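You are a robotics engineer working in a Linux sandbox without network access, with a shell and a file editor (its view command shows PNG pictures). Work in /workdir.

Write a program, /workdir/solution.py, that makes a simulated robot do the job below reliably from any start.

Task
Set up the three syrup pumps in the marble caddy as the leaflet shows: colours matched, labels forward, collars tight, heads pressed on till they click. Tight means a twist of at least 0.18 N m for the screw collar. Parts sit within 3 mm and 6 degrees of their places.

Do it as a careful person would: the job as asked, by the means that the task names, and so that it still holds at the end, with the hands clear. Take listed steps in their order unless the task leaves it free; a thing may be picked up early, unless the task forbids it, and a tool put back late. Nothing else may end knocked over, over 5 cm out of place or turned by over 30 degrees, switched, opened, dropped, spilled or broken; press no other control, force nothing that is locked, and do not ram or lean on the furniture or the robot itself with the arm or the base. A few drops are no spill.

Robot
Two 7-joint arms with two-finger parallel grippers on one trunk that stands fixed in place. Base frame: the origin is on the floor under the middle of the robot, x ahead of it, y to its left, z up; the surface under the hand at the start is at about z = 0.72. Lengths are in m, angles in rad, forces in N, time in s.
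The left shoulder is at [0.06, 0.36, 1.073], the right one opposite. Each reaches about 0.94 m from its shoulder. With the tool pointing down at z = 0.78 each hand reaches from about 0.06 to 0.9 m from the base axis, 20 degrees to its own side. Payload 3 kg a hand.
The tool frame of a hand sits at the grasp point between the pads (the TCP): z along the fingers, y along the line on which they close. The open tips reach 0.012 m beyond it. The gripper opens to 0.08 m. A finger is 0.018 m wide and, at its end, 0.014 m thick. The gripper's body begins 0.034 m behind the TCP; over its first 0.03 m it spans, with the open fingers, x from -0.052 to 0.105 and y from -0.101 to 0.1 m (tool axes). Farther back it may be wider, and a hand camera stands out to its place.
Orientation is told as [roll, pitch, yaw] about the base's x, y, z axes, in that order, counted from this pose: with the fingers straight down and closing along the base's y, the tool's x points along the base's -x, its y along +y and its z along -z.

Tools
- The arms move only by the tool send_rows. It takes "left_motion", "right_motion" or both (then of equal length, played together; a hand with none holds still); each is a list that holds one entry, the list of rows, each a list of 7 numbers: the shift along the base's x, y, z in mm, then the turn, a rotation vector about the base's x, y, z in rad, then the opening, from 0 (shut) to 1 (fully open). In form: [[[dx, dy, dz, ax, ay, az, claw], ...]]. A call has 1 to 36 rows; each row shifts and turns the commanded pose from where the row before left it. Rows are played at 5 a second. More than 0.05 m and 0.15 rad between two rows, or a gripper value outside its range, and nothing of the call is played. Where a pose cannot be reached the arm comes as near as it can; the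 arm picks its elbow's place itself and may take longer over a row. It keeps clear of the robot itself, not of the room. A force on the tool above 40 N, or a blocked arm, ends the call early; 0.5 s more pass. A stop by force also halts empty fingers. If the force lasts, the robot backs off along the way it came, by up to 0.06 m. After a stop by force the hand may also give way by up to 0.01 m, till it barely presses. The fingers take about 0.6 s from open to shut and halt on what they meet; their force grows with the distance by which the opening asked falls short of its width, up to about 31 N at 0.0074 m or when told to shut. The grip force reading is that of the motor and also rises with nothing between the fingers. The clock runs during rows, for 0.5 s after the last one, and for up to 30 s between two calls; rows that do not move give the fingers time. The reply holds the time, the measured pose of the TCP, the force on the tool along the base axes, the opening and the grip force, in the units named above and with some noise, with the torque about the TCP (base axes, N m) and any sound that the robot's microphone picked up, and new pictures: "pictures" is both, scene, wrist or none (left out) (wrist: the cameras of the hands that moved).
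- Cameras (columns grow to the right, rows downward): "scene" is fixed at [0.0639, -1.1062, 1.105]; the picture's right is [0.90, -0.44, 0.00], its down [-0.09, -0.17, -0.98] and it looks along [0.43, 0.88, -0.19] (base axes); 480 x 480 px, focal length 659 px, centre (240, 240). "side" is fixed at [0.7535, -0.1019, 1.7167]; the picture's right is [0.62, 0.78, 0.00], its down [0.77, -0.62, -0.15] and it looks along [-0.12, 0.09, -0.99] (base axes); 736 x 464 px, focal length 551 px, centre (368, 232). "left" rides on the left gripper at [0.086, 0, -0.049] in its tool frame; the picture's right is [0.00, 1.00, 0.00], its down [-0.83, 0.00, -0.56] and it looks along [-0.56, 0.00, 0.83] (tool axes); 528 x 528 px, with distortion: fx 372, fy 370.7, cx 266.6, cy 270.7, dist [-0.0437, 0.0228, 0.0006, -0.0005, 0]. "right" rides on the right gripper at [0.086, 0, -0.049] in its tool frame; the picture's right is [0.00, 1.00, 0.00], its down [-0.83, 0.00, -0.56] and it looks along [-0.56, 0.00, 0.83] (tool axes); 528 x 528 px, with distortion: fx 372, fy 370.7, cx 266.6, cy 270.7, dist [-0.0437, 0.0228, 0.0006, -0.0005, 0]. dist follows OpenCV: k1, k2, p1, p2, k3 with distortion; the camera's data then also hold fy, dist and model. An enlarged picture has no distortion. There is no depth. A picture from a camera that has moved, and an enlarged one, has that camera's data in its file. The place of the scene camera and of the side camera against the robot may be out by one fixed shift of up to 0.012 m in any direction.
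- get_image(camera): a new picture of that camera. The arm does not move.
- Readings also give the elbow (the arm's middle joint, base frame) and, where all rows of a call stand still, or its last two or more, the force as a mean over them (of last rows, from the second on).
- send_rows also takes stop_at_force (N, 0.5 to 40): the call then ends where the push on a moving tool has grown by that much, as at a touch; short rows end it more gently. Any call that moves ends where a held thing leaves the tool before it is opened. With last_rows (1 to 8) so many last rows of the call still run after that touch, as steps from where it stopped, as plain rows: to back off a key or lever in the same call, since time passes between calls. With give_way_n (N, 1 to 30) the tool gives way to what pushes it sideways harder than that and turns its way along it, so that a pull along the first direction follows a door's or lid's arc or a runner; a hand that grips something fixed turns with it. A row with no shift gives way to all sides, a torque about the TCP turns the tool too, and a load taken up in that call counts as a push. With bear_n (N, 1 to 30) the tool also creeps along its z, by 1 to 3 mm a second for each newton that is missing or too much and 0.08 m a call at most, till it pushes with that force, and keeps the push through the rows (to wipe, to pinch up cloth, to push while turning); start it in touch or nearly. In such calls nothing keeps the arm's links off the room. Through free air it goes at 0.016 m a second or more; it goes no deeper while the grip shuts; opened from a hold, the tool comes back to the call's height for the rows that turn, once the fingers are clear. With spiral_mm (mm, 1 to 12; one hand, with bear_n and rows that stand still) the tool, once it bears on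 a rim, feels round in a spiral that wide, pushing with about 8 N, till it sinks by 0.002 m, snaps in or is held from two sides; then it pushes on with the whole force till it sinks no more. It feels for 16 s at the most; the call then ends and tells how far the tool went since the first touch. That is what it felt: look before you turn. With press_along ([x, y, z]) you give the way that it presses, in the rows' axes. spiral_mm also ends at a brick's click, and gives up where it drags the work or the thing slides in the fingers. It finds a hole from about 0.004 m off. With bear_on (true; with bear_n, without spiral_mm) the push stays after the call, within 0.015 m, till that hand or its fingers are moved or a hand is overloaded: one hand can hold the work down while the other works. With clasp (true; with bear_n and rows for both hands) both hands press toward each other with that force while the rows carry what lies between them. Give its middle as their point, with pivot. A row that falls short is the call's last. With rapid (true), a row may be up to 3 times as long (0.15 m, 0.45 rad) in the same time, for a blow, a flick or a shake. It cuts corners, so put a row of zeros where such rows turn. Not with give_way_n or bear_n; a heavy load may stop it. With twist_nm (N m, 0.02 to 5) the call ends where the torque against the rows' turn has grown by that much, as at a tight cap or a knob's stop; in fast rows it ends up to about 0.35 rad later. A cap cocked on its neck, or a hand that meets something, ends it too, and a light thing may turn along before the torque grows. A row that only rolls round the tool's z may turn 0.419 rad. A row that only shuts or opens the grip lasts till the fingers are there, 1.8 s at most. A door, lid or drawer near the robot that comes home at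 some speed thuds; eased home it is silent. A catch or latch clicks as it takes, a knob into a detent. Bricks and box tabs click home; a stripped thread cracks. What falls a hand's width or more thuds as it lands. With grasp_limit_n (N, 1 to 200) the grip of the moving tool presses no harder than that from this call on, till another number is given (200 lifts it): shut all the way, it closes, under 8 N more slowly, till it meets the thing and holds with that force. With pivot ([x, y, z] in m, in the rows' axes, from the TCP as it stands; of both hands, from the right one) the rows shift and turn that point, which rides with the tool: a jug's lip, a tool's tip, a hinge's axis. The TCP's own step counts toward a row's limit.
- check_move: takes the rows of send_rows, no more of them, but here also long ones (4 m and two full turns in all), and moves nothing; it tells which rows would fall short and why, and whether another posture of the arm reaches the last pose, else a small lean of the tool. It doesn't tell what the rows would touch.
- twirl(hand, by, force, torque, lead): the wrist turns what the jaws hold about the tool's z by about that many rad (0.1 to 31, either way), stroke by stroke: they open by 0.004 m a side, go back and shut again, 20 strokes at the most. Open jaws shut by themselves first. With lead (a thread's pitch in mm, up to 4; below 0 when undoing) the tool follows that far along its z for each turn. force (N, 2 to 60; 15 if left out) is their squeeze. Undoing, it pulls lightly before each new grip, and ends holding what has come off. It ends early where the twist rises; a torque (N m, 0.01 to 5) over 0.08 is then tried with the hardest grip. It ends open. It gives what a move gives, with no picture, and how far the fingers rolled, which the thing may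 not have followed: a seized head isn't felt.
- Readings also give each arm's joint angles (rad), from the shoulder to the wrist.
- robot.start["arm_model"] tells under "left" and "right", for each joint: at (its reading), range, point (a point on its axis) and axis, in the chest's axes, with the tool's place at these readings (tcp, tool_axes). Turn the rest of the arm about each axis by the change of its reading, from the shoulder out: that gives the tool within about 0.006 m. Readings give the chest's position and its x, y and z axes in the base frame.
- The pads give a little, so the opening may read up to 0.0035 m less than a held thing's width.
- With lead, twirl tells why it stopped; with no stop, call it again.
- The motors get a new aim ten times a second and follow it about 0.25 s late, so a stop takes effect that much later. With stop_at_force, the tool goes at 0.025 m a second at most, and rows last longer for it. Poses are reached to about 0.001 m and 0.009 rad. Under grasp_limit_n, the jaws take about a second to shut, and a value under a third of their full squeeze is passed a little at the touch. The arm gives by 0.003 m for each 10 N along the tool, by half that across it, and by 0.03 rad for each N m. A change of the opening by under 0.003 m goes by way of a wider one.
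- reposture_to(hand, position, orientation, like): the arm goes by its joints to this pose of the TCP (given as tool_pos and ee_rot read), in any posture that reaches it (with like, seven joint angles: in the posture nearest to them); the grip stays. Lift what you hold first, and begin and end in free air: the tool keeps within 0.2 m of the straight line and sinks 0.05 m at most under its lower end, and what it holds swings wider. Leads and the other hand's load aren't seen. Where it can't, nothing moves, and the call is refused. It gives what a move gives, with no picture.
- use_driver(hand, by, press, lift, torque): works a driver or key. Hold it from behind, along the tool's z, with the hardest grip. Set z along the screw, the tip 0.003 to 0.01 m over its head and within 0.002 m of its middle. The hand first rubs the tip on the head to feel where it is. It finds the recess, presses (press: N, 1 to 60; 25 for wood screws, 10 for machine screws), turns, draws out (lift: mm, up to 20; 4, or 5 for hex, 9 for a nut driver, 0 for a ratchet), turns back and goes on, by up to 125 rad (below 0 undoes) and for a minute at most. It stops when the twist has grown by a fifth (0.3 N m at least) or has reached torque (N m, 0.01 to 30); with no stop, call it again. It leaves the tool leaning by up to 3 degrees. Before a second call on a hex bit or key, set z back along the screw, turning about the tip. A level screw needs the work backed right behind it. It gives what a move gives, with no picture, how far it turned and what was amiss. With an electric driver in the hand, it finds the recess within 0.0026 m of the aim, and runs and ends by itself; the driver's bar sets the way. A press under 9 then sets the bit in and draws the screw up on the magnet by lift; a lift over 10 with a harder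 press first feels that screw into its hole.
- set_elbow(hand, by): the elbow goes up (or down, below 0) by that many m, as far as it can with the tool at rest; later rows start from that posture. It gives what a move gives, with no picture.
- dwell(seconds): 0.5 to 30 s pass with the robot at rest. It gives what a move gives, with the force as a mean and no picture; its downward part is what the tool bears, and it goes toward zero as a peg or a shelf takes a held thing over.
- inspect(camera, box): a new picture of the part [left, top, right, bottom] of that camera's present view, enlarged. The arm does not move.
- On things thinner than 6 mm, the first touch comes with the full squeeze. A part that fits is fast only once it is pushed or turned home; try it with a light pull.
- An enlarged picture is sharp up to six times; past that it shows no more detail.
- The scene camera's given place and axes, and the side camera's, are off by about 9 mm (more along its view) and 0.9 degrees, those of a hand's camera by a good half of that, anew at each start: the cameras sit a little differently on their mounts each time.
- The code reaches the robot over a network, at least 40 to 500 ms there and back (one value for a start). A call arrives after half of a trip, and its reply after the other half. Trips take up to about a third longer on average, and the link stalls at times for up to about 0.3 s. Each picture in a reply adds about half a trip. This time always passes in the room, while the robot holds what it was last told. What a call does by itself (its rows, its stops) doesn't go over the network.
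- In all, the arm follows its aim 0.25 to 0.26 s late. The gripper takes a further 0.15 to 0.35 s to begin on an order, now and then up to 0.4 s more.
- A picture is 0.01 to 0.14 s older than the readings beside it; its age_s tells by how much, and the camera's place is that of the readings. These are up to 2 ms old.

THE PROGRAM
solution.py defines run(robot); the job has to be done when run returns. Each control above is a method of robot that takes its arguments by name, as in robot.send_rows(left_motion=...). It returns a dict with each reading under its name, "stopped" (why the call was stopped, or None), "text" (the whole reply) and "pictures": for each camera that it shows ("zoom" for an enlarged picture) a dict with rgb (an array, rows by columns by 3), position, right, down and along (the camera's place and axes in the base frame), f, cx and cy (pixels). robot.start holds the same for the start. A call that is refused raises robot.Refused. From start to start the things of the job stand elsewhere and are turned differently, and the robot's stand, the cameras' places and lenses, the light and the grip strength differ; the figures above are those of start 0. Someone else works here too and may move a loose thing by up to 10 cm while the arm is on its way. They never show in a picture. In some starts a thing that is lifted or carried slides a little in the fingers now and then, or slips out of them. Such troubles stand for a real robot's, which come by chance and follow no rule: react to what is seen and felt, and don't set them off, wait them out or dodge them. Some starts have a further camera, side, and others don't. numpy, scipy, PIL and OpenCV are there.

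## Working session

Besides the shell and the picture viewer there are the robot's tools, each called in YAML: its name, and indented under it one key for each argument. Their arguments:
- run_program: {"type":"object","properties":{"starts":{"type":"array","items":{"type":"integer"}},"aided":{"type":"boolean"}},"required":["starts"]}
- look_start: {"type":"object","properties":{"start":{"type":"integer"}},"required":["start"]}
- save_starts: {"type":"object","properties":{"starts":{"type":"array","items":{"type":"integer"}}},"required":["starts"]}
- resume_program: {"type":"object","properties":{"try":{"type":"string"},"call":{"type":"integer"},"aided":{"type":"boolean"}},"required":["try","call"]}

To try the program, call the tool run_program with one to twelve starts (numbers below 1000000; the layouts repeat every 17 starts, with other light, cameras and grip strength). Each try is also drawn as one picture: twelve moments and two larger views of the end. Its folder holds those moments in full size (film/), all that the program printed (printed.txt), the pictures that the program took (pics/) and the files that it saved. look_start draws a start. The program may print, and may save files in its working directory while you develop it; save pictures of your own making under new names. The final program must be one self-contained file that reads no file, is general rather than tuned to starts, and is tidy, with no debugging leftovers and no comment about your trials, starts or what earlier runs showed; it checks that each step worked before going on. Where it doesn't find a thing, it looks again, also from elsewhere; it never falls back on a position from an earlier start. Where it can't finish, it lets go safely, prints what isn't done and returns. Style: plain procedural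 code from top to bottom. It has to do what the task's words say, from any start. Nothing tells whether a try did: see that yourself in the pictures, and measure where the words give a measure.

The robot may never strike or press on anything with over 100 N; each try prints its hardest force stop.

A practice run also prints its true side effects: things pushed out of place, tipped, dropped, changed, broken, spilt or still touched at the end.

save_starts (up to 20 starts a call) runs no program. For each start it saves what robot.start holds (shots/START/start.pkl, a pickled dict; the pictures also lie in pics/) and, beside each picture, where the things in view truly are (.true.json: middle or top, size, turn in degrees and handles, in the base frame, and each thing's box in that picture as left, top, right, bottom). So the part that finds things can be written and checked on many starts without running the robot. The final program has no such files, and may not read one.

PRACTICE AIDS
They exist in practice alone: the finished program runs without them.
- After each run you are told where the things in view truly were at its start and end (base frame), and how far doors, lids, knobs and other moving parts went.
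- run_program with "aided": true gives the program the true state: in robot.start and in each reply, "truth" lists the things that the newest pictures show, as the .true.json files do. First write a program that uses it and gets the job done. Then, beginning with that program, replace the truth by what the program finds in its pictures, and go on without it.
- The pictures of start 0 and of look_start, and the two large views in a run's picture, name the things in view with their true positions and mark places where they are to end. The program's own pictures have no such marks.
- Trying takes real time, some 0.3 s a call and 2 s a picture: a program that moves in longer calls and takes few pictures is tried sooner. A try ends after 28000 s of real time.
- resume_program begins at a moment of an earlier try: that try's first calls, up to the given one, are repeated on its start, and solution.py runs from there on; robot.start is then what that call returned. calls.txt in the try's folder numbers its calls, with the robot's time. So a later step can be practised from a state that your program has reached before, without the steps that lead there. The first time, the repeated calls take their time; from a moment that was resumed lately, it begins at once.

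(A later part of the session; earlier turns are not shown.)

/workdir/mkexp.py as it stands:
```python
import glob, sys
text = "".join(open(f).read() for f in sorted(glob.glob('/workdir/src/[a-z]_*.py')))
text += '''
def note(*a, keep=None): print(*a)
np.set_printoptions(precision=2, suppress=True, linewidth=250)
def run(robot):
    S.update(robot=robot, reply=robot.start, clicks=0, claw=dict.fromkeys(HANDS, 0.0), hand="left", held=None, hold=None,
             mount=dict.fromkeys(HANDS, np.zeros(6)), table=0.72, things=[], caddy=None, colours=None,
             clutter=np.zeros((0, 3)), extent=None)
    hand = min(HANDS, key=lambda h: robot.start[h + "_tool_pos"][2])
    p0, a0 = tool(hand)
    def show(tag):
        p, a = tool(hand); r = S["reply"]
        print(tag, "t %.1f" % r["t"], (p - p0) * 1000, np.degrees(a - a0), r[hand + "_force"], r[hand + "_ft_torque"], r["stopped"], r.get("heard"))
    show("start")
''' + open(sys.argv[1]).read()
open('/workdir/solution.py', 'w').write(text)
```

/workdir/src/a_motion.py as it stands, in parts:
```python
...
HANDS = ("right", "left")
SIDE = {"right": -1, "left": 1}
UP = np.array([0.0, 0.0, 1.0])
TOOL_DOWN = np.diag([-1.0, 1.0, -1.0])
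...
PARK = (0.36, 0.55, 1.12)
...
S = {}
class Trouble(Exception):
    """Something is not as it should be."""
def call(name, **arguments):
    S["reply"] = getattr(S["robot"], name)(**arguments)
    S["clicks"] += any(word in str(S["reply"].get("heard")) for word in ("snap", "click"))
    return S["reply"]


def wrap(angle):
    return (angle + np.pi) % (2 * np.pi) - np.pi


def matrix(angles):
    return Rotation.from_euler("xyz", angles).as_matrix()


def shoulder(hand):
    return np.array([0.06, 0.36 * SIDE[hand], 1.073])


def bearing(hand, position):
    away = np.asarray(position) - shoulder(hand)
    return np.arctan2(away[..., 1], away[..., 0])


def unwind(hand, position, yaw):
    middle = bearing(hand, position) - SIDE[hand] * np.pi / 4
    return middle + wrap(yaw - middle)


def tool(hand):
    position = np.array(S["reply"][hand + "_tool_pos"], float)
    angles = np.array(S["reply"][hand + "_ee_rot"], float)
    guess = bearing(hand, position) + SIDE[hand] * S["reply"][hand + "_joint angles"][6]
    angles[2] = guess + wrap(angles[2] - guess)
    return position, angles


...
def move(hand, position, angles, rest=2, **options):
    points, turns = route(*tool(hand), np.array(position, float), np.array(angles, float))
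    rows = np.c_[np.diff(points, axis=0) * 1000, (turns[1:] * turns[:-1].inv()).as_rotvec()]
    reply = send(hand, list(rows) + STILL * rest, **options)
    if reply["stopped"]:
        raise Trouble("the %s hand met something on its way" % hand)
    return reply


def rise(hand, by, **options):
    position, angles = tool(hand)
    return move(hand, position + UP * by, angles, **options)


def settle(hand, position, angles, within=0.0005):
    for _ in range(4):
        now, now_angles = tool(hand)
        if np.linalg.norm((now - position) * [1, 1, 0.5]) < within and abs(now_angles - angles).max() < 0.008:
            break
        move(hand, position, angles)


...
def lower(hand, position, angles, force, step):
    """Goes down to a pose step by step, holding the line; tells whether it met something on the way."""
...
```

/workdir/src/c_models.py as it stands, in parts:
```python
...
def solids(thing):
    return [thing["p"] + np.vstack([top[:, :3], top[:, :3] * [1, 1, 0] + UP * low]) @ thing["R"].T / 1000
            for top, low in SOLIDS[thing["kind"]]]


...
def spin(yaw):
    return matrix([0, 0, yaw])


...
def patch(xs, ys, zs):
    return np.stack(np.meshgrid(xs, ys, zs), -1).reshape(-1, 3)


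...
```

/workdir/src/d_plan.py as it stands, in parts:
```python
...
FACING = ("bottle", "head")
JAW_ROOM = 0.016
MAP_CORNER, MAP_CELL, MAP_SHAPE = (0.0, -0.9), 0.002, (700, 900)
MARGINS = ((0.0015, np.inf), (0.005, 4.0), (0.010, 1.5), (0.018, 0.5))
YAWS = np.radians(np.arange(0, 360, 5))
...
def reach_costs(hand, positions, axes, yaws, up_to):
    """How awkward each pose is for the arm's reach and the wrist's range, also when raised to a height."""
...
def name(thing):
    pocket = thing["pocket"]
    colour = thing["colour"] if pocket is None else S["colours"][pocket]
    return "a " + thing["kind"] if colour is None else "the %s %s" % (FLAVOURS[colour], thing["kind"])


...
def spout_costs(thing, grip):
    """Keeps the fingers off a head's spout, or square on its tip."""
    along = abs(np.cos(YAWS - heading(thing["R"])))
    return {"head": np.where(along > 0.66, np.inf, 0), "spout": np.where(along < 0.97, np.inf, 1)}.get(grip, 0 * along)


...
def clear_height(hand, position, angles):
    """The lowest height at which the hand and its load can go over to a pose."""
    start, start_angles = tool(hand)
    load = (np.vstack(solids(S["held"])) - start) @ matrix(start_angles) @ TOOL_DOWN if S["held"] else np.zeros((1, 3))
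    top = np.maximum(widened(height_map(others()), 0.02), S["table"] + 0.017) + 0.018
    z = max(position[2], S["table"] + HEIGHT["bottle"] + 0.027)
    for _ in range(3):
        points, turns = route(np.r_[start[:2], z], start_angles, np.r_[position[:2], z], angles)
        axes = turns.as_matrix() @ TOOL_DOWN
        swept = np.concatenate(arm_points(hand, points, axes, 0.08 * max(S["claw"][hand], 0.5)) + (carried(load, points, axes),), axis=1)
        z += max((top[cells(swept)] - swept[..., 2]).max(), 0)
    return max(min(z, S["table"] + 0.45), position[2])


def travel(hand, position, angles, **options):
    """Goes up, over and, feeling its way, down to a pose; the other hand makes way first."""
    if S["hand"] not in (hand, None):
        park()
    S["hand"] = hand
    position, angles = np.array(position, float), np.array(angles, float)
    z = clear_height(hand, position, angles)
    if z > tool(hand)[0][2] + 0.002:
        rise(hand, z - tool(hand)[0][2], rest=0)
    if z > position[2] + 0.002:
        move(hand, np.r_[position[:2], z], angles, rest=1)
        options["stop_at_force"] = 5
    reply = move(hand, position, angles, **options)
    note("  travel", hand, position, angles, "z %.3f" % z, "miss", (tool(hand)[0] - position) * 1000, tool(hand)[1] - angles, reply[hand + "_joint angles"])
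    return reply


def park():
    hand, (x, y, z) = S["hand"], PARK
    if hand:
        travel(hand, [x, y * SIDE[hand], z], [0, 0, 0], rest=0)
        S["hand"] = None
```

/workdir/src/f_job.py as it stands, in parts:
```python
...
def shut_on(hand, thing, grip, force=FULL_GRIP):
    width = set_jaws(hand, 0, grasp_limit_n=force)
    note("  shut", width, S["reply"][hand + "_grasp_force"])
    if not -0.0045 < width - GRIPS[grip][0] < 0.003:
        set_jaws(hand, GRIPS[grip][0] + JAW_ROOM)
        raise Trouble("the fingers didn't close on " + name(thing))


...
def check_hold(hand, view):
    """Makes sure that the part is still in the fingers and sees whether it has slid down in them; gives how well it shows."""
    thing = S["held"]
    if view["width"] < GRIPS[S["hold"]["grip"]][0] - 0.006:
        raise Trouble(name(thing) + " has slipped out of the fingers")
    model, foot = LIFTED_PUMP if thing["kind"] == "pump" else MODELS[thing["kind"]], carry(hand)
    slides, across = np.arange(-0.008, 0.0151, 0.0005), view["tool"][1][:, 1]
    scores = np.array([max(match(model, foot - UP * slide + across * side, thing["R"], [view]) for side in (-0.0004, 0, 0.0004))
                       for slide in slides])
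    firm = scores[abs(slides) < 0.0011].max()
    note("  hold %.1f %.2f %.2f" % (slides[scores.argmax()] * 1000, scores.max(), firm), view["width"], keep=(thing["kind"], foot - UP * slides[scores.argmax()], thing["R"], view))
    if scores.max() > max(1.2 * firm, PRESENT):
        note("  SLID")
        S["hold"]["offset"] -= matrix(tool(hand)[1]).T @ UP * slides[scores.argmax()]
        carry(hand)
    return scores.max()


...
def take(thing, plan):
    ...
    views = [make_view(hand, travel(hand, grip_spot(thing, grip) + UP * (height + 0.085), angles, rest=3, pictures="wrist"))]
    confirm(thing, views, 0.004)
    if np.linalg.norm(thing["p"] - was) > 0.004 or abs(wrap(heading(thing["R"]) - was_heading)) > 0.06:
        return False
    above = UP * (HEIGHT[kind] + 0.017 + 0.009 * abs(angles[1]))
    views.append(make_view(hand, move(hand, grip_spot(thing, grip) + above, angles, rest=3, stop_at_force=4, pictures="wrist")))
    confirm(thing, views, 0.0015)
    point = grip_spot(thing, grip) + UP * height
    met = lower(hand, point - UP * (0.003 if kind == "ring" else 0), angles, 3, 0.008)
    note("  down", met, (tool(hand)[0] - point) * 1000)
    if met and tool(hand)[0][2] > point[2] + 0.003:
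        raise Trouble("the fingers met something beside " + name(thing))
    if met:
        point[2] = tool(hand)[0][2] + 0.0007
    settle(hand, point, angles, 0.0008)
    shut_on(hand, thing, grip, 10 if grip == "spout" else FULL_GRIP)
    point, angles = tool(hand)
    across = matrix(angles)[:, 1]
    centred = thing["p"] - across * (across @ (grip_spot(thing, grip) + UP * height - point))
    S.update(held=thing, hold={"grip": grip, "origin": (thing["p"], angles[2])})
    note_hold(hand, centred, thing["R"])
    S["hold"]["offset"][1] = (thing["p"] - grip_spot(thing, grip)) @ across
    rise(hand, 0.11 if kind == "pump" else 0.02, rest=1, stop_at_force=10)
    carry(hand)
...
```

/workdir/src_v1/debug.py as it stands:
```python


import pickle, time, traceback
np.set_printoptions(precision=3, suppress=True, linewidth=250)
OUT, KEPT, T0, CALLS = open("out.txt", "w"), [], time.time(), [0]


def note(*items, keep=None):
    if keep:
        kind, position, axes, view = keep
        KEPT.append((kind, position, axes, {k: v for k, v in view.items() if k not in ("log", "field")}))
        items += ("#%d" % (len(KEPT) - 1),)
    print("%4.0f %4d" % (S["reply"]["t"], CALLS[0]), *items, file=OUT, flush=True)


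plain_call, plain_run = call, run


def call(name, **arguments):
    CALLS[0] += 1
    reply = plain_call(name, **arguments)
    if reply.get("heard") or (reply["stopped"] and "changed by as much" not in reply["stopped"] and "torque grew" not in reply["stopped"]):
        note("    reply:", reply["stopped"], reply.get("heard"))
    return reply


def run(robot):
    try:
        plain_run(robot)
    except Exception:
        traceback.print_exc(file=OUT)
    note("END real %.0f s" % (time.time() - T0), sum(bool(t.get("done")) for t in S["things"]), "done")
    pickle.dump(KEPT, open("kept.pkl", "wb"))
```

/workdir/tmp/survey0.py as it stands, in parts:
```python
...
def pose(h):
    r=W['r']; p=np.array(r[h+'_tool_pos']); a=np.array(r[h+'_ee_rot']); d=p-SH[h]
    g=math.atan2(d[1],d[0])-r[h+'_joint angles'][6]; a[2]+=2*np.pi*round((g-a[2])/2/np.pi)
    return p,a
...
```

```bash
cd /workdir && python - <<'EOF'
p='src/d_plan.py'; s=open(p).read()
def swap(start, end, new):
    global s
    a=s.index(start); b=s.index(end, a); s=s[:a]+new+s[b:]
swap('def travel(','def park(','''def wound_up(hand, limit):
    """Tells whether the upper arm or the forearm has rolled away from the posture with the elbow on top."""
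    joints = S["reply"][hand + "_joint angles"]
    return max(abs(joints[2]), abs(joints[4]) / 2) > limit


def straighten(hand, position, angles):
    """Brings the elbow back on top, high up on the way to a pose."""
    high, away = S["table"] + 0.38, float(bearing(hand, position))
    rise(hand, max(high - tool(hand)[0][2], 0), rest=0)
    try:
        call("reposture_to", hand=hand, position=[*(shoulder(hand) + 0.56 * spin(away)[:, 0])[:2].tolist(), float(high)],
             orientation=[0, float(angles[1]) / 2, float(wrap(angles[2]))],
             like=[-SIDE[hand] * away, 0.2, 0, 1.8, 0, 1.2, SIDE[hand] * (float(angles[2]) - away)])
    except S["robot"].Refused as refusal:
        print(refusal)
    note("  straighten", S["reply"][hand + "_joint angles"], S["reply"]["stopped"])


def go_over(hand, position, angles):
    """Goes up and over to above a pose; tells whether the hand got there."""
    z = clear_height(hand, position, angles)
    if z > tool(hand)[0][2] + 0.002:
        rise(hand, z - tool(hand)[0][2], rest=0)
    move(hand, np.r_[position[:2], z], angles, rest=1)
    now, now_angles = tool(hand)
    return np.linalg.norm((now - position)[:2]) < 0.01 and abs(now_angles - angles).max() < 0.06


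def travel(hand, position, angles, **options):
    """Goes up, over and, feeling its way, down to a pose; the other hand makes way first."""
    if S["hand"] not in (hand, None):
        park()
    S["hand"] = hand
    position, angles = np.array(position, float), np.array(angles, float)
    if not S["held"] and wound_up(hand, 0.7):
        straighten(hand, position, angles)
    if not go_over(hand, position, angles) or (not S["held"] and wound_up(hand, 1.2)):
        note("  over", tool(hand), S["reply"][hand + "_joint angles"])
        straighten(hand, position, angles)
        if not go_over(hand, position, angles):
            raise Trouble("the %s hand can't reach its place" % hand)
    reply = move(hand, position, angles, stop_at_force=5, **options)
    note("  travel", hand, position, angles, "miss", (tool(hand)[0] - position) * 1000, tool(hand)[1] - angles, reply[hand + "_joint angles"])
    return reply


''')
swap('def park(','        S["hand"] = None','''def park():
    hand, (x, y, z) = S["hand"], PARK
    if hand:
        go_over(hand, np.array([x, y * SIDE[hand], z]), np.zeros(3))
''')
s=s.replace('''    load = (np.vstack(solids(S["held"])) - start) @ matrix(start_angles) @ TOOL_DOWN if S["held"] else np.zeros((1, 3))''',
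'''    load = (np.vstack(solids(S["held"])) - UP * SLIDE / 2 - start) @ matrix(start_angles) @ TOOL_DOWN if S["held"] else np.zeros((1, 3))''')
s=s.replace('JAW_ROOM = 0.016\n','JAW_ROOM = 0.016\nSLIDE = 0.024\n')
s=s.replace('''    return {"head": np.where(along > 0.66, np.inf, 0), "spout"''','''    return {"head": np.where(along > 0.58, np.inf, 4 * np.maximum(along - 0.4, 0)), "spout"''')
open(p,'w').write(s)
p='src/f_job.py'; s=open(p).read()
s=s.replace('np.arange(-0.008, 0.0151, 0.0005)','np.arange(-0.008, SLIDE, 0.0005)')
swap('    met = lower(hand, point - UP * (0.003','    shut_on(hand, thing, grip, 10','''    if lower(hand, point + UP * 0.002, angles, 3, 0.008):
        raise Trouble("the fingers met something beside " + name(thing))
    settle(hand, point, angles, 0.0006)
    note("  down", (tool(hand)[0] - point) * 1000, S["reply"][hand + "_force"])
''')
open(p,'w').write(s)
p='src/a_motion.py'; s=open(p).read()
s=s.replace('''raise Trouble("the %s hand met something on its way" % hand)''','''raise Trouble(reply["stopped"])''')
s=s.replace('''    guess = bearing(hand, position) + SIDE[hand] * S["reply"][hand + "_joint angles"][6]''','''    joints = S["reply"][hand + "_joint angles"]
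    guess = bearing(hand, position) + SIDE[hand] * (joints[6] + joints[4] * math.cos(joints[5]))''')
open(p,'w').write(s)
EOF
cat > tmp/e1.py <<'EOF'
    S["claw"] = dict.fromkeys(HANDS, 1.0)
    S["clutter"] = patch(np.arange(0.3, 0.9, 0.01), np.arange(-0.4, 0.4, 0.01), [0.90])
    random = np.random.default_rng(int(robot.start["left_tool_pos"][0] * 1e4))
    for k in range(26):
        hand = HANDS[k // 5 % 2]
        while True:
            p = np.array([random.uniform(0.36, 0.8), random.uniform(-0.35, 0.35), 0.96])
            a = np.array([0, random.choice([0, 0, 0, -0.2, 0.2, 0.4, -0.4]), random.uniform(-3.14, 3.14)])
            a[2] = unwind(hand, p, a[2])
            if reach_costs(hand, p[None], (matrix(a) @ TOOL_DOWN)[None], a[2:], 1.02)[0] < 2:
                break
        t = S["reply"]["t"]
        travel(hand, p, a, rest=2)
        print("     took %.0f" % (S["reply"]["t"] - t))
EOF
python mkexp.py tmp/e1.py
```

```text
(no output)
```

run_program:
  starts: [61]

```text
start 61: the program ran to its end; ended at 211 s after 69 calls; force stops 0; side effects: none; picture: runs/025_start61/film.png
truly, at the start (base frame, m): marble syrup caddy middle [0.658, -0.061, 0.737], turned -81.0 degrees; square chocolate bottle middle [0.815, 0.003, 0.784], turned -32.0 degrees; brown neck ring middle [0.806, -0.326, 0.724], turned 175.0 degrees; syrup pump middle [0.624, 0.203, 0.801], turned -90.0 degrees; square caramel bottle middle [0.45, 0.073, 0.784], turned 5.0 degrees; orange neck ring middle [0.519, 0.056, 0.724], turned 53.0 degrees; syrup pump middle [0.689, 0.203, 0.801], turned -90.0 degrees; square vanilla bottle middle [0.622, 0.125, 0.784], turned -115.0 degrees; yellow neck ring middle [0.748, -0.252, 0.724], turned -48.0 degrees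; syrup pump middle [0.754, 0.204, 0.801], turned -90.0 degrees; screw collar middle [0.604, -0.259, 0.729], turned -14.0 degrees; pump head middle [0.601, -0.344, 0.732], turned -15.0 degrees; screw collar middle [0.528, -0.137, 0.729], turned -176.0 degrees; pump head middle [0.829, -0.259, 0.732], turned 39.0 degrees; screw collar middle [0.817, 0.115, 0.729], turned 73.0 degrees; pump head middle [0.778, -0.117, 0.732], turned 163.0 degrees
truly, at the end (base frame, m): marble syrup caddy middle [0.658, -0.061, 0.737], turned -81.0 degrees; square chocolate bottle middle [0.815, 0.003, 0.784], turned -32.0 degrees; brown neck ring middle [0.806, -0.326, 0.724], turned 175.0 degrees; syrup pump middle [0.624, 0.203, 0.801], turned -90.0 degrees; square caramel bottle middle [0.45, 0.073, 0.784], turned 5.0 degrees; orange neck ring middle [0.519, 0.056, 0.724], turned 53.0 degrees; syrup pump middle [0.689, 0.203, 0.801], turned -90.0 degrees; square vanilla bottle middle [0.622, 0.125, 0.784], turned -115.0 degrees; yellow neck ring middle [0.748, -0.252, 0.724], turned -48.0 degrees; syrup pump middle [0.754, 0.204, 0.801], turned -90.0 degrees; screw collar middle [0.604, -0.259, 0.729], turned -14.0 degrees; pump head middle [0.601, -0.344, 0.732], turned -15.0 degrees; screw collar middle [0.528, -0.137, 0.729], turned -176.0 degrees; pump head middle [0.829, -0.259, 0.732], turned 39.0 degrees; screw collar middle [0.817, 0.115, 0.729], turned 73.0 degrees; pump head middle [0.778, -0.117, 0.732], turned 163.0 degrees
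ht [0.64 0.   0.96] [0.   0.2  2.04] miss [0.02 0.62 0.  ] [ 0. -0.  0.] [0.845, 0.552, -0.291, 1.604, -0.052, 1.033, -1.421]
     took 19
  travel right [ 0.41 -0.11  0.96] [ 0.   -0.4   0.74] miss [-0.02 -0.36  0.  ] [ 0.   -0.   -0.01] [0.782, -0.269, -0.183, 2.85, 0.052, 0.157, -0.188]
     took 5
  travel right [ 0.38 -0.33  0.96] [ 0.    0.   -1.02] miss [ 0.08  0.13 -0.1 ] [-0. -0.  0.] [0.012, -0.534, 0.082, 2.909, 0.058, 0.768, 1.065]
     took 6
  travel right [ 0.61 -0.04  0.96] [0.   0.   1.91] miss [-0.08 -0.59  0.  ] [-0.01 -0.    0.  ] [0.365, 0.396, 0.182, 1.833, -0.087, 0.915, -1.325]
     took 9
  travel right [ 0.66 -0.3   0.96] [ 0.    0.   -0.26] miss [-0.46 -0.05  0.1 ] [-0.01 -0.   -0.01] [0.297, 0.302, -0.209, 1.974, 0.075, 0.873, 0.318]
     took 7
  travel left [0.7  0.06 0.96] [ 0.   -0.2  -3.82] miss [-0.79  0.34 -0.1 ] [-0.  0. -0.] [0.272, 0.754, 0.264, 1.225, -0.222, 1.381, -3.274]
     took 18
  travel left [ 0.54 -0.06  0.96] [ 0.    0.   -2.41] miss [ 0.2  -0.26 -1.1 ] [-0.  0.  0.] [0.567, 0.401, 0.166, 1.824, -0.084, 0.925, -1.634]
     took 5
  travel left [0.37 0.06 0.96] [ 0.    0.2  -1.94] miss [-0.43 -0.21 -0.6 ] [-0. -0.  0.] [0.646, -0.119, 0.175, 2.506, -0.211, 0.853, -0.969]
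     took 4
  travel left [0.42 0.   0.96] [ 0.   -0.2  -3.57] miss [ 0.11  0.74 -0.3 ] [ 0.  0. -0.] [0.606, 0.117, 0.159, 2.196, 0.054, 1.018, -2.843]
     took 6
  travel left [0.49 0.26 0.96] [ 0.    0.4  -0.34] miss [-0.08 -0.2   0.1 ] [ 0.01 -0.   -0.  ] [0.405, 0.072, -0.154, 2.238, -0.031, 1.229, -0.077]
     took 10
  travel right [ 0.7  -0.11  0.96] [0.   0.4  1.87] miss [-0.01 -0.2   0.1 ] [ 0.  0. -0.] [0.616, 0.578, -0.187, 1.557, -0.33, 1.101, -1.251]
     took 13
  travel right [ 0.69 -0.1   0.96] [ 0.   -0.4   2.42] miss [0.19 0.43 0.4 ] [-0.01 -0.    0.  ] [0.162, 0.661, 0.188, 1.395, 0.241, 1.307, -2.189]
     took 4
  travel right [ 0.73 -0.04  0.96] [ 0.    0.4  -1.36] miss [ 0.07 -0.47  0.1 ] [ 0.  0. -0.] [0.651, 0.717, -0.394, 1.381, 0.73, 1.136, 1.381]
     took 12
  travel right [ 0.72 -0.27  0.96] [0.   0.2  0.15] miss [ 0.43 -0.01  0.3 ] [ 0.  0. -0.] [0.44, 0.613, -0.382, 1.487, 0.215, 1.288, -0.126]
     took 6
  travel right [ 0.37 -0.18  0.96] [0.   0.2  2.02] miss [0.26 0.2  0.3 ] [0. 0. 0.] [0.787, -0.379, -0.199, 2.77, -0.379, 0.812, -1.148]
     took 6
  travel left [0.39 0.19 0.96] [0.   0.   0.91] miss [-0.38  0.76 -0.6 ] [-0.01  0.   -0.  ] [0.213, -0.384, 0.278, 2.782, 0.159, 0.731, 1.257]
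     took 13
```

```bash
cd /workdir && ls && wc -l src/*.py && cat build.py && python build.py && wc -l solution.py
```

```text
build.py
mkexp.py
pics
runs
shots
solution.py
src
src_v1
start0
tmp
  130 src/a_motion.py
  162 src/b_vision.py
  226 src/c_models.py
  390 src/d_plan.py
   68 src/debug.py
  207 src/e_stock.py
  343 src/f_job.py
 1526 total
import base64, glob, pickle, sys
text = "".join(open(f).read() for f in sorted(glob.glob('/workdir/src/[a-z]_*.py')))
if 'final' in sys.argv:
    text = "".join(line for line in text.splitlines(True) if not line.strip().startswith('note('))
else:
    text += open('/workdir/src/debug.py').read()
    if 'resume' in sys.argv:
        snaps = pickle.load(open('/workdir/runs/%s/snaps.pkl' % sys.argv[2], 'rb'))
        text = text.replace('RESUME = None', 'RESUME = %r' % base64.b64encode(snaps[int(sys.argv[3])]).decode())
open('/workdir/solution.py', 'w').write(text)
print(len(text.splitlines()), 'lines')
1526 lines
1526 solution.py
```

```bash
cd /workdir && cat src/a_motion.py src/d_plan.py
```

```text
import itertools
import math

import cv2
import numpy as np
from scipy import fft
from scipy.optimize import least_squares
from scipy.spatial.transform import Rotation

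HANDS = ("right", "left")
SIDE = {"right": -1, "left": 1}
UP = np.array([0.0, 0.0, 1.0])
TOOL_DOWN = np.diag([-1.0, 1.0, -1.0])
STILL = [[0] * 6]
UPPER_ARM, FOREARM, WRIST_LENGTH = 0.3266, 0.3928, 0.207
CAMERA_PLACE, CAMERA_AXIS = np.array([0.086, 0.0, -0.049]), np.array([-0.56, 0.0, 0.83])
PARK = (0.36, 0.55, 1.12)
# x, y (toward the hand's own side), z, pitch, yaw (as for the right hand)
STATIONS = [(0.46, 0.29, 1.08, 0.40, 0.0), (0.46, 0.08, 1.08, 0.40, 0.0), (0.62, 0.06, 1.08, 0.20, 0.0),
            (0.67, 0.29, 1.08, 0.25, 0.0), (0.62, 0.16, 1.05, 0.15, -1.3), (0.60, 0.10, 0.99, -0.15, 0.4),
            (0.56, 0.26, 1.07, 0.20, 1.6), (0.72, 0.27, 1.07, 0.30, 1.6), (0.76, 0.08, 1.07, 0.45, 3.3),
            (0.79, 0.28, 1.07, 0.45, 3.1)]

S = {}


class Trouble(Exception):
    """Something is not as it should be."""


def call(name, **arguments):
    S["reply"] = getattr(S["robot"], name)(**arguments)
    S["clicks"] += any(word in str(S["reply"].get("heard")) for word in ("snap", "click"))
    return S["reply"]


def wrap(angle):
    return (angle + np.pi) % (2 * np.pi) - np.pi


def matrix(angles):
    return Rotation.from_euler("xyz", angles).as_matrix()


def shoulder(hand):
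    return np.array([0.06, 0.36 * SIDE[hand], 1.073])


def bearing(hand, position):
    away = np.asarray(position) - shoulder(hand)
    return np.arctan2(away[..., 1], away[..., 0])


def unwind(hand, position, yaw):
    middle = bearing(hand, position) - SIDE[hand] * np.pi / 4
    return middle + wrap(yaw - middle)


def tool(hand):
    position = np.array(S["reply"][hand + "_tool_pos"], float)
    angles = np.array(S["reply"][hand + "_ee_rot"], float)
    joints = S["reply"][hand + "_joint angles"]
    guess = bearing(hand, position) + SIDE[hand] * (joints[6] + joints[4] * math.cos(joints[5]))
    angles[2] = guess + wrap(angles[2] - guess)
    return position, angles


def send(hand, rows, **options):
    rows = [[float(value) for value in row] + [S["claw"][hand]] for row in rows]
    pictures = options.pop("pictures", "none")
    while True:
        reply = call("send_rows", **{hand + "_motion": [rows[:36]]}, **options,
                     pictures=pictures if len(rows) <= 36 else "none")
        rows = rows[36:]
        if reply["stopped"] or not rows:
            return reply


def route(start, start_angles, position, angles):
    """A smooth way between two poses on which the wrist goes straight, so that it stays within reach."""
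    count = math.ceil(1.5 * max(np.linalg.norm(position - start) / 0.035, np.linalg.norm(angles - start_angles) / 0.13, 0.6))
    share = np.linspace(0, 1, count + 1)[:, None]
    share = share * share * (3 - 2 * share)
    turns = Rotation.from_euler("xyz", start_angles + share * (angles - start_angles))
    lean = turns.apply(UP * WRIST_LENGTH) * [1, 1, 0]
    return start + lean[0] + share * (position + lean[-1] - start - lean[0]) - lean, turns


def move(hand, position, angles, rest=2, **options):
    points, turns = route(*tool(hand), np.array(position, float), np.array(angles, float))
    rows = np.c_[np.diff(points, axis=0) * 1000, (turns[1:] * turns[:-1].inv()).as_rotvec()]
    reply = send(hand, list(rows) + STILL * rest, **options)
    if reply["stopped"]:
        raise Trouble(reply["stopped"])
    return reply


def rise(hand, by, **options):
    position, angles = tool(hand)
    return move(hand, position + UP * by, angles, **options)


def settle(hand, position, angles, within=0.0005):
    for _ in range(4):
        now, now_angles = tool(hand)
        if np.linalg.norm((now - position) * [1, 1, 0.5]) < within and abs(now_angles - angles).max() < 0.008:
            break
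        move(hand, position, angles)


def set_jaws(hand, opening, **options):
    S["claw"][hand] = min(opening / 0.08, 1.0)
    return send(hand, STILL * 3, **options)[hand + "_gripper_width"]


def lower(hand, position, angles, force, step):
    """Goes down to a pose step by step, holding the line; tells whether it met something on the way."""
    free = S["reply"][hand + "_force"][2]
    for _ in range(60):
        now, now_angles = tool(hand)
        drop = min(now[2] - position[2], step)
        if drop < 0.0004:
            break
        shift = np.r_[0.7 * (position - now)[:2], -drop] * 1000
        turn = 0.5 * Rotation.from_matrix(matrix(angles) @ matrix(now_angles).T).as_rotvec()
        count = math.ceil(drop / 0.003)
        reply = send(hand, [np.r_[shift, turn] / count] * count, stop_at_force=force)
        if reply["stopped"] or reply[hand + "_force"][2] - free > force + 1:
            return True
    return False


STEPS = ("bottle", "ring", "pump", "collar", "head")
FLAVOURS = ("chocolate", "caramel", "vanilla")
# The width and height of each grip, and the ledge that the fingertips stay above; "spout" is a head taken lengthwise.
GRIPS = {"bottle": (0.025, 0.118, 0.100), "ring": (0.038, 0.0, 0.0), "pump": (0.014, 0.129, 0.114),
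         "collar": (0.035, 0.018, 0.0), "head": (0.026, 0.021, 0.0), "spout": (0.051, 0.021, 0.0)}
HEIGHT = {"caddy": 0.034, "bottle": 0.128, "ring": 0.009, "pump": 0.146, "collar": 0.019, "head": 0.024}
# The heights of a part's foot over the table: where it enters its place, where the fit gets narrow, at rest, and when done.
ENTRY = {"bottle": 0.034, "ring": 0.138, "pump": 0.138, "collar": 0.172, "head": 0.172}
NARROW = dict(ENTRY, pump=0.058, collar=0.141)
REST = {"bottle": 0.010, "ring": 0.110, "pump": 0.026, "collar": 0.1303, "head": 0.163}
DONE = dict(REST, collar=0.1238, head=0.158)
SUPPORT = {"ring": "bottle", "pump": "bottle", "collar": "pump", "head": "collar"}
AWKWARD = 2.5
FACING = ("bottle", "head")
JAW_ROOM = 0.016
SLIDE = 0.024
MAP_CORNER, MAP_CELL, MAP_SHAPE = (0.0, -0.9), 0.002, (700, 900)
MARGINS = ((0.0015, np.inf), (0.005, 4.0), (0.010, 1.5), (0.018, 0.5))
YAWS = np.radians(np.arange(0, 360, 5))
PITCHES = np.arange(-6, 7) / 10


def box_points(xs, ys, zs):
    """Points on the sides of a box in the tool's frame and on its end toward the fingertips."""
    points = patch(*(np.linspace(low, high, math.ceil((high - low) / step) + 1)
                     for (low, high), step in zip((xs, ys, zs), (0.0065, 0.0065, 0.02))))
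    return points[np.isin(points[:, 0], xs) | np.isin(points[:, 1], ys) | (points[:, 2] == zs[1])]


HAND_BODY = np.vstack([box_points((-0.023, 0.023), (-0.102, 0.102), (-0.054, -0.034)),
                       box_points((-0.032, 0.032), (-0.102, 0.102), (-0.1, -0.054)),
                       box_points((-0.053, -0.03), (-0.02, 0.02), (-0.09, -0.041)),
                       box_points((0.03, 0.07), (-0.008, 0.008), (-0.1, -0.066)),
                       box_points((0.07, 0.111), (-0.016, 0.016), (-0.08, -0.038))]
                      + [circle(z, 45)[::3, :3] / 1000 for z in (-100, -125, -150)])
FINGER = np.vstack([box_points((-0.0095, 0.0095), (0, 0.015), (-0.008, 0.012)),
                    box_points((-0.011, 0.011), (0, 0.026), (-0.034, -0.012))])
BOWL = np.vstack([circle(-50 * math.cos(angle), 50 * math.sin(angle))[::4, :3] for angle in np.arange(0.1, 1.6, 0.24)]) / 50


def cells(points):
    return tuple(np.clip((points[..., i] - MAP_CORNER[i]) / MAP_CELL + 0.5, 0, MAP_SHAPE[i] - 1).astype(np.int32) for i in (0, 1))


def height_map(things, clutter=True):
    top = np.zeros(MAP_SHAPE, np.float32)
    if clutter:
        np.maximum.at(top, cells(S["clutter"]), S["clutter"][:, 2])
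        top = cv2.dilate(top, np.ones((3, 3), np.uint8))
    for thing in things:
        for points in solids(thing):
            outline = cv2.convexHull(np.column_stack(cells(points)[::-1]))
            top = np.maximum(top, cv2.fillConvexPoly(np.zeros_like(top), outline, float(points[:, 2].max())))
    return top


def widened(top, by):
    return cv2.dilate(top, cv2.getStructuringElement(cv2.MORPH_ELLIPSE, (2 * round(by / MAP_CELL) + 1,) * 2))


def obstacles(things):
    top = height_map(things)
    return [widened(top, margin + 0.002) + margin for margin, _ in MARGINS]


def others(*left_out):
    return [thing for thing in S["things"] if not any(thing is other for other in left_out + (S["held"],))]


def wrist_centres(hand, positions, axes):
    end = positions - WRIST_LENGTH * axes[:, :, 2]
    out = end - shoulder(hand)
    out -= axes[:, :, 2] * (out * axes[:, :, 2]).sum(1)[:, None]
    return end, end - 0.088 * out / np.linalg.norm(out, axis=1)[:, None]


def carried(points, positions, axes):
    return np.float32(positions)[:, None] + np.float32(points) @ np.float32(axes).transpose(0, 2, 1)


def arm_points(hand, positions, axes, opening):
    """Points on the fingers, and on the hand, the wrist and the forearm, for each pose."""
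    end, wrist = wrist_centres(hand, positions, axes)
    length = np.linalg.norm(wrist - shoulder(hand), axis=1)[:, None]
    span = (wrist - shoulder(hand)) / length
    rise, toward = UP - span * span[:, 2:], np.minimum((UPPER_ARM ** 2 - FOREARM ** 2 + length ** 2) / (2 * length), UPPER_ARM)
    elbow = shoulder(hand) + span * toward + rise / np.linalg.norm(rise, axis=1)[:, None] * np.sqrt(UPPER_ARM ** 2 - toward ** 2)
    inward = -SIDE[hand] * np.cross(end - wrist, axes[:, :, 2]) / 0.088
    balls = ([(end, 0.048), ((end + wrist) / 2, 0.05)] + [(wrist + shift * inward, 0.054) for shift in (-0.01, 0.035, 0.08)]
             + [(wrist + share * (elbow - wrist) + shift * inward, radius)
                for share, shift, radius in ((0.12, 0.09, 0.042), (0.25, 0.085, 0.04), (0.4, 0.06, 0.045), (0.55, 0.01, 0.06))])
    fingers = np.vstack([(FINGER + [0, opening / 2, 0]) * [1, side, 1] for side in (-1, 1)])
    body = [carried(HAND_BODY, positions, axes)] + [np.float32(middle)[:, None] + np.float32(radius * BOWL) for middle, radius in balls]
    return carried(fingers, positions, axes), np.concatenate(body, axis=1)


def reach_costs(hand, positions, axes, yaws, up_to):
    """How awkward each pose is for the arm's reach and the wrist's range, also when raised to a height."""
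    end, wrist = wrist_centres(hand, positions, axes)
    raised = wrist_centres(hand, np.c_[positions[:, :2], np.maximum(positions[:, 2], up_to)], axes)[1]
    stretch = np.maximum(*(np.linalg.norm(point - shoulder(hand), axis=1) for point in (wrist, raised)))
    twist = abs(wrap(yaws - bearing(hand, end) + SIDE[hand] * np.pi / 4))
    costs = (np.maximum(stretch - 0.66, 0) / 0.035) ** 2 + (np.maximum(twist - 2, 0) / 0.6) ** 2 + 0.03 * twist
    costs += (np.maximum(-SIDE[hand] * end[:, 1] - 0.1, 0) / 0.08) ** 2
    return np.where((stretch > 0.706) | (stretch < 0.28) | (twist > 2.65), np.inf, costs)


def pose_costs(hand, positions, pitches, yaws, opening, maps, up_to=0.0):
    """How awkward each pose is for the arm and by its nearness to things; infinite where it can't be."""
    axes = Rotation.from_euler("xyz", np.c_[0 * yaws, pitches, yaws]).as_matrix() @ TOOL_DOWN
    costs = reach_costs(hand, positions, axes, yaws, up_to)
    live = np.isfinite(costs)
    fingers, body = arm_points(hand, positions[live], axes[live], opening)
    points = np.concatenate([fingers, body], axis=1)
    rows, columns = cells(points)
    poses, spots = np.nonzero(points[..., 2] < maps[-1][rows, columns])
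    nearness = np.zeros(len(points))
    for top, (_, penalty) in zip(maps[::-1], MARGINS[::-1]):
        nearness[poses[points[poses, spots, 2] < top[rows[poses, spots], columns[poses, spots]]]] = penalty
    nearness[body[..., 2].min(1, initial=9) < S["table"] + 0.008] = np.inf
    costs[live] += nearness
    return costs


def grip_height(grip, pitch):
    _, height, ledge = GRIPS[grip]
    return np.maximum(height, ledge + 0.012 * np.cos(pitch) + 0.009 * abs(np.sin(pitch)) + 0.0015)


def grip_spot(thing, grip):
    return thing["p"] - thing["R"][:, 1] * (0.0125 if grip == "spout" else 0)


def grips(thing):
    return ("head", "spout") if thing["kind"] == "head" else (thing["kind"],)


def name(thing):
    pocket = thing["pocket"]
    colour = thing["colour"] if pocket is None else S["colours"][pocket]
    return "a " + thing["kind"] if colour is None else "the %s %s" % (FLAVOURS[colour], thing["kind"])


def loose(*kinds):
    return [thing for thing in S["things"] if thing["kind"] in kinds and thing["pocket"] is None]


def placed(kind, pocket):
    return next((thing for thing in S["things"] if thing["kind"] == kind and thing["pocket"] == pocket), None)


def empty_pockets(kind):
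    return [pocket for pocket in range(3) if not placed(kind, pocket)]


def outside(pocket):
    return [thing for thing in others() if thing["pocket"] != pocket]


def support(kind, pocket):
    return placed(SUPPORT[kind], pocket) if kind in SUPPORT else S["caddy"]


def pocket_middle(pocket):
    return S["caddy"]["p"] + S["caddy"]["R"][:, 0] * POCKETS[pocket] / 1000


def over(kind, pocket, height):
    """The point on the axis of a part's place at a height over the table."""
    below = support(kind, pocket)
    middle = pocket_middle(pocket) if below is None or below is S["caddy"] else below["p"]
    return np.r_[middle[:2], S["table"] + height]


def finished_stacks(kinds):
    return [{"kind": kind, "p": over(kind, pocket, DONE[kind]), "R": S["caddy"]["R"], "pocket": pocket}
            for kind in kinds for pocket in range(3)]


def site_costs(grip, foot, things, turn=0.0):
    """The costs of holding an upright part at a place, by hand, pitch and yaw."""
    pitches, yaws = (grid.ravel() for grid in np.meshgrid(PITCHES, YAWS + turn, indexing="ij"))
    positions, maps = foot + UP * grip_height(grip, pitches)[:, None], obstacles(things)
    costs = [pose_costs(hand, positions, pitches, yaws, GRIPS[grip][0] + JAW_ROOM, maps, S["table"] + 0.3)
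             + (pitches / 0.45) ** 2 for hand in HANDS]
    return np.reshape(costs, (2, len(PITCHES), len(YAWS)))


def spout_costs(thing, grip):
    """Keeps the fingers off a head's spout, or square on its tip."""
    along = abs(np.cos(YAWS - heading(thing["R"])))
    return {"head": np.where(along > 0.58, np.inf, 4 * np.maximum(along - 0.4, 0)), "spout": np.where(along < 0.97, np.inf, 1)}.get(grip, 0 * along)


def pick_costs(thing, grip, things):
    return site_costs(grip, grip_spot(thing, grip), [other for other in things if other is not thing]) + spout_costs(thing, grip)


def easiest_pick(thing, things):
    cost = np.inf
    for grip in grips(thing):
        if cost > 1:
            cost = min(cost, pick_costs(thing, grip, things).min())
    return cost


def seat_costs(thing, pocket):
    """The costs of fitting a part, by hand, pitch and the yaw at which it is taken, and the turn on the way."""
    kind = thing["kind"]
    turn = heading(S["caddy"]["R"]) - heading(thing["R"]) if kind in FACING else 0.0
    around = [other for other in outside(pocket) if other is not thing]
    return site_costs(kind, over(kind, pocket, REST[kind] if kind == "collar" else DONE[kind]), around, turn) + (PITCHES[:, None] / 0.3) ** 2


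def direct_plan(thing, pocket, picks, seats):
    """The best way to take a part and fit it in one go."""
    facing = thing["kind"] in FACING
    total = picks + (seats if facing else seats.min(2, keepdims=True))
    total[HANDS.index(S["hand"] or "right")] -= 0.4
    h, i, j = np.unravel_index(total.argmin(), total.shape)
    return {"cost": total[h, i, j], "hand": HANDS[h], "pitch": PITCHES[i], "grip": thing["kind"], "pick_yaw": YAWS[j],
            "place_yaw": None if facing else YAWS[seats[h, i].argmin()], "pocket": pocket}


def free_spots(thing):
    """A few open spots on the table, among the things of the job, that both hands reach well; each with its cost."""
    top = height_map(others(thing) + finished_stacks(STEPS))
    low, tall = (cv2.distanceTransform((top < S["table"] + height).astype(np.uint8), cv2.DIST_L2, 5) * MAP_CELL
                 for height in (0.004, 0.045))
    (x_low, y_low), (x_high, y_high) = S["extent"]
    spots = patch(np.arange(min(x_low, 0.41), x_high, 0.01), np.arange(y_low + 0.03, y_high - 0.03, 0.01), [S["table"]])
    far = np.maximum(*(np.linalg.norm((spots - shoulder(hand))[:, :2], axis=1) for hand in HANDS))
    costs = (50 * np.maximum(0.075 - low[cells(spots)], 0) + 15 * np.maximum(0.15 - tall[cells(spots)], 0)
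             + 15 * np.maximum(far - 0.7, 0) + 0.5 * np.linalg.norm(spots - thing["p"], axis=1))
    if thing["kind"] == "bottle":
        costs += 12 * np.maximum(0.13 - low[cells(spots)], 0) + 4 * (spots[:, 0] - spots[0, 0])
    costs[low[cells(spots)] < 0.045] = np.inf
    chosen = []
    for _ in range(3):
        chosen.append((spots[costs.argmin()], costs.min()))
        costs[np.linalg.norm(spots - chosen[-1][0], axis=1) < 0.09] = np.inf
    return chosen


def aside_plan(thing, seats):
    """The best way to set a part down on a free spot, turned so that it can go on to its place from there."""
    kind, plans = thing["kind"], []
    picks = {grip: pick_costs(thing, grip, others()) for grip in grips(thing)}
    for spot, spot_cost in free_spots(thing):
        there = {grip: site_costs(grip, spot, others(thing)) for grip in picks}
        for grip, steps in itertools.product(picks, range(0, len(YAWS), 2)):
            first = picks[grip] + np.roll(there[grip], -steps, axis=2)
            second = (np.roll(there[kind], -steps, axis=2) + spout_costs(thing, kind) + seats if kind in FACING
                      else there[kind].min(2) + seats.min(2))
            h, i, j = np.unravel_index(first.argmin(), first.shape)
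            plans.append({"cost": first.min() + min(second.min(), 20) + spot_cost + 0.05 * abs(wrap(YAWS[steps])), "hand": HANDS[h],
                          "pitch": PITCHES[i], "grip": grip, "pick_yaw": YAWS[j], "place_yaw": YAWS[j] + YAWS[steps], "spot": spot})
    return min(plans, key=lambda plan: plan["cost"])


def blocker(thing):
    """The loose thing that is most in the way of taking this one."""
    near = [other for other in loose("bottle", "ring", "collar", "head") if other is not thing and other["moves"] < 2
            and np.linalg.norm(other["p"] - thing["p"]) < (0.3 if other["kind"] == "bottle" else 0.07)
            and easiest_pick(other, others()) < np.inf]
    return min(near, default=None,
               key=lambda other: min(easiest_pick(thing, others(other)), 30) + np.linalg.norm(other["p"] - thing["p"]))


def next_to_clear():
    """A loose thing that has to be set aside now, because the growing stacks would put a part out of reach."""
    fixed = [thing for thing in S["things"] if thing["pocket"] is not None] + loose("caddy", "pump")
    for thing in loose("ring", "collar", "head"):
        step = STEPS.index(thing["kind"])
        later = easiest_pick(thing, loose("caddy", *STEPS[step:]) + finished_stacks(STEPS[:step + 1]))
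        if later > AWKWARD and thing["moves"] < 2:
            fair = max(AWKWARD, easiest_pick(thing, fixed) + 1)
            if later > fair:
                now = easiest_pick(thing, others())
                chosen = (blocker(thing) if now > fair else None) or (thing if now < later else None)
                if chosen:
                    return chosen
    return None


def next_transfer(kind):
    """The part of this kind that goes next, and how: first to the place that is hardest to get at."""
    parts, pockets = loose(kind), empty_pockets(kind)
    picks = [pick_costs(part, kind, others()) for part in parts]
    seats = {(i, pocket): seat_costs(part, pocket) for i, part in enumerate(parts) for pocket in pockets
             if part["colour"] in (None, S["colours"][pocket])}
    plans = {(i, pocket): direct_plan(parts[i], pocket, picks[i], costs) for (i, pocket), costs in seats.items()}
    pairings = [list(enumerate(order)) for order in itertools.permutations(pockets) if all(pair in plans for pair in enumerate(order))]
    pairs = min(pairings, key=lambda pairing: sum(min(plans[pair]["cost"], 20) for pair in pairing))
    i, pocket = max(pairs, key=lambda pair: min(seats[pair].min(), 20) - min(picks[pair[0]].min(), 30))
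    part, plan = parts[i], plans[i, pocket]
    if plan["cost"] > AWKWARD and kind != "pump" and part["moves"] < 3:
        aside = aside_plan(part, seats[i, pocket])
        plan = aside if aside["cost"] + 1 < plan["cost"] else plan
    if plan["cost"] == np.inf and blocker(part):
        part = blocker(part)
        plan = aside_plan(part, seat_costs(part, 1))
    return part, plan


def best_stroke(collar):
    """The hand, its pitch and the widest span of yaws through which it can screw this collar."""
    costs = site_costs("collar", over("collar", collar["pocket"], DONE["collar"]), outside(collar["pocket"]))
    options = []
    for (h, hand), (i, pitch), limit in itertools.product(enumerate(HANDS), enumerate(PITCHES), (AWKWARD, 7)):
        yaws = unwind(hand, collar["p"], YAWS)
        for free, group in itertools.groupby(np.argsort(yaws), lambda j: costs[h, i, j] < limit):
            span = yaws[list(group)]
            if free and len(span) > 3:
                middle, half = span.mean(), min(np.ptp(span) / 2 - 0.03, 1.15)
                merit = 2 * half - 3 * abs(pitch) - limit / 4 + 0.6 * (hand == S["hand"])
                options.append((merit, hand, pitch, middle + half, middle - half))
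    if not options:
        raise Trouble("there is no room to turn " + name(collar))
    return max(options)[1:]


def clear_height(hand, position, angles):
    """The lowest height at which the hand and its load can go over to a pose."""
    start, start_angles = tool(hand)
    load = (np.vstack(solids(S["held"])) - UP * SLIDE / 2 - start) @ matrix(start_angles) @ TOOL_DOWN if S["held"] else np.zeros((1, 3))
    top = np.maximum(widened(height_map(others()), 0.02), S["table"] + 0.017) + 0.018
    z = max(position[2], S["table"] + HEIGHT["bottle"] + 0.027)
    for _ in range(3):
        points, turns = route(np.r_[start[:2], z], start_angles, np.r_[position[:2], z], angles)
        axes = turns.as_matrix() @ TOOL_DOWN
        swept = np.concatenate(arm_points(hand, points, axes, 0.08 * max(S["claw"][hand], 0.5)) + (carried(load, points, axes),), axis=1)
        z += max((top[cells(swept)] - swept[..., 2]).max(), 0)
    return max(min(z, S["table"] + 0.45), position[2])


def wound_up(hand, limit):
    """Tells whether the upper arm or the forearm has rolled away from the posture with the elbow on top."""
    joints = S["reply"][hand + "_joint angles"]
    return max(abs(joints[2]), abs(joints[4]) / 2) > limit


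def straighten(hand, position, angles):
    """Brings the elbow back on top, high up on the way to a pose."""
    high, away = S["table"] + 0.38, float(bearing(hand, position))
    rise(hand, max(high - tool(hand)[0][2], 0), rest=0)
    try:
        call("reposture_to", hand=hand, position=[*(shoulder(hand) + 0.56 * spin(away)[:, 0])[:2].tolist(), float(high)],
             orientation=[0, float(angles[1]) / 2, float(wrap(angles[2]))],
             like=[-SIDE[hand] * away, 0.2, 0, 1.8, 0, 1.2, SIDE[hand] * (float(angles[2]) - away)])
    except S["robot"].Refused as refusal:
        print(refusal)
    note("  straighten", S["reply"][hand + "_joint angles"], S["reply"]["stopped"])


def go_over(hand, position, angles):
    """Goes up and over to above a pose; tells whether the hand got there."""
    z = clear_height(hand, position, angles)
    if z > tool(hand)[0][2] + 0.002:
        rise(hand, z - tool(hand)[0][2], rest=0)
    move(hand, np.r_[position[:2], z], angles, rest=1)
    now, now_angles = tool(hand)
    return np.linalg.norm((now - position)[:2]) < 0.01 and abs(now_angles - angles).max() < 0.06


def travel(hand, position, angles, **options):
    """Goes up, over and, feeling its way, down to a pose; the other hand makes way first."""
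    if S["hand"] not in (hand, None):
        park()
    S["hand"] = hand
    position, angles = np.array(position, float), np.array(angles, float)
    if not S["held"] and wound_up(hand, 0.7):
        straighten(hand, position, angles)
    if not go_over(hand, position, angles) or (not S["held"] and wound_up(hand, 1.2)):
        note("  over", tool(hand), S["reply"][hand + "_joint angles"])
        straighten(hand, position, angles)
        if not go_over(hand, position, angles):
            raise Trouble("the %s hand can't reach its place" % hand)
    reply = move(hand, position, angles, stop_at_force=5, **options)
    note("  travel", hand, position, angles, "miss", (tool(hand)[0] - position) * 1000, tool(hand)[1] - angles, reply[hand + "_joint angles"])
    return reply


def park():
    hand, (x, y, z) = S["hand"], PARK
    if hand:
        go_over(hand, np.array([x, y * SIDE[hand], z]), np.zeros(3))
        S["hand"] = None
```

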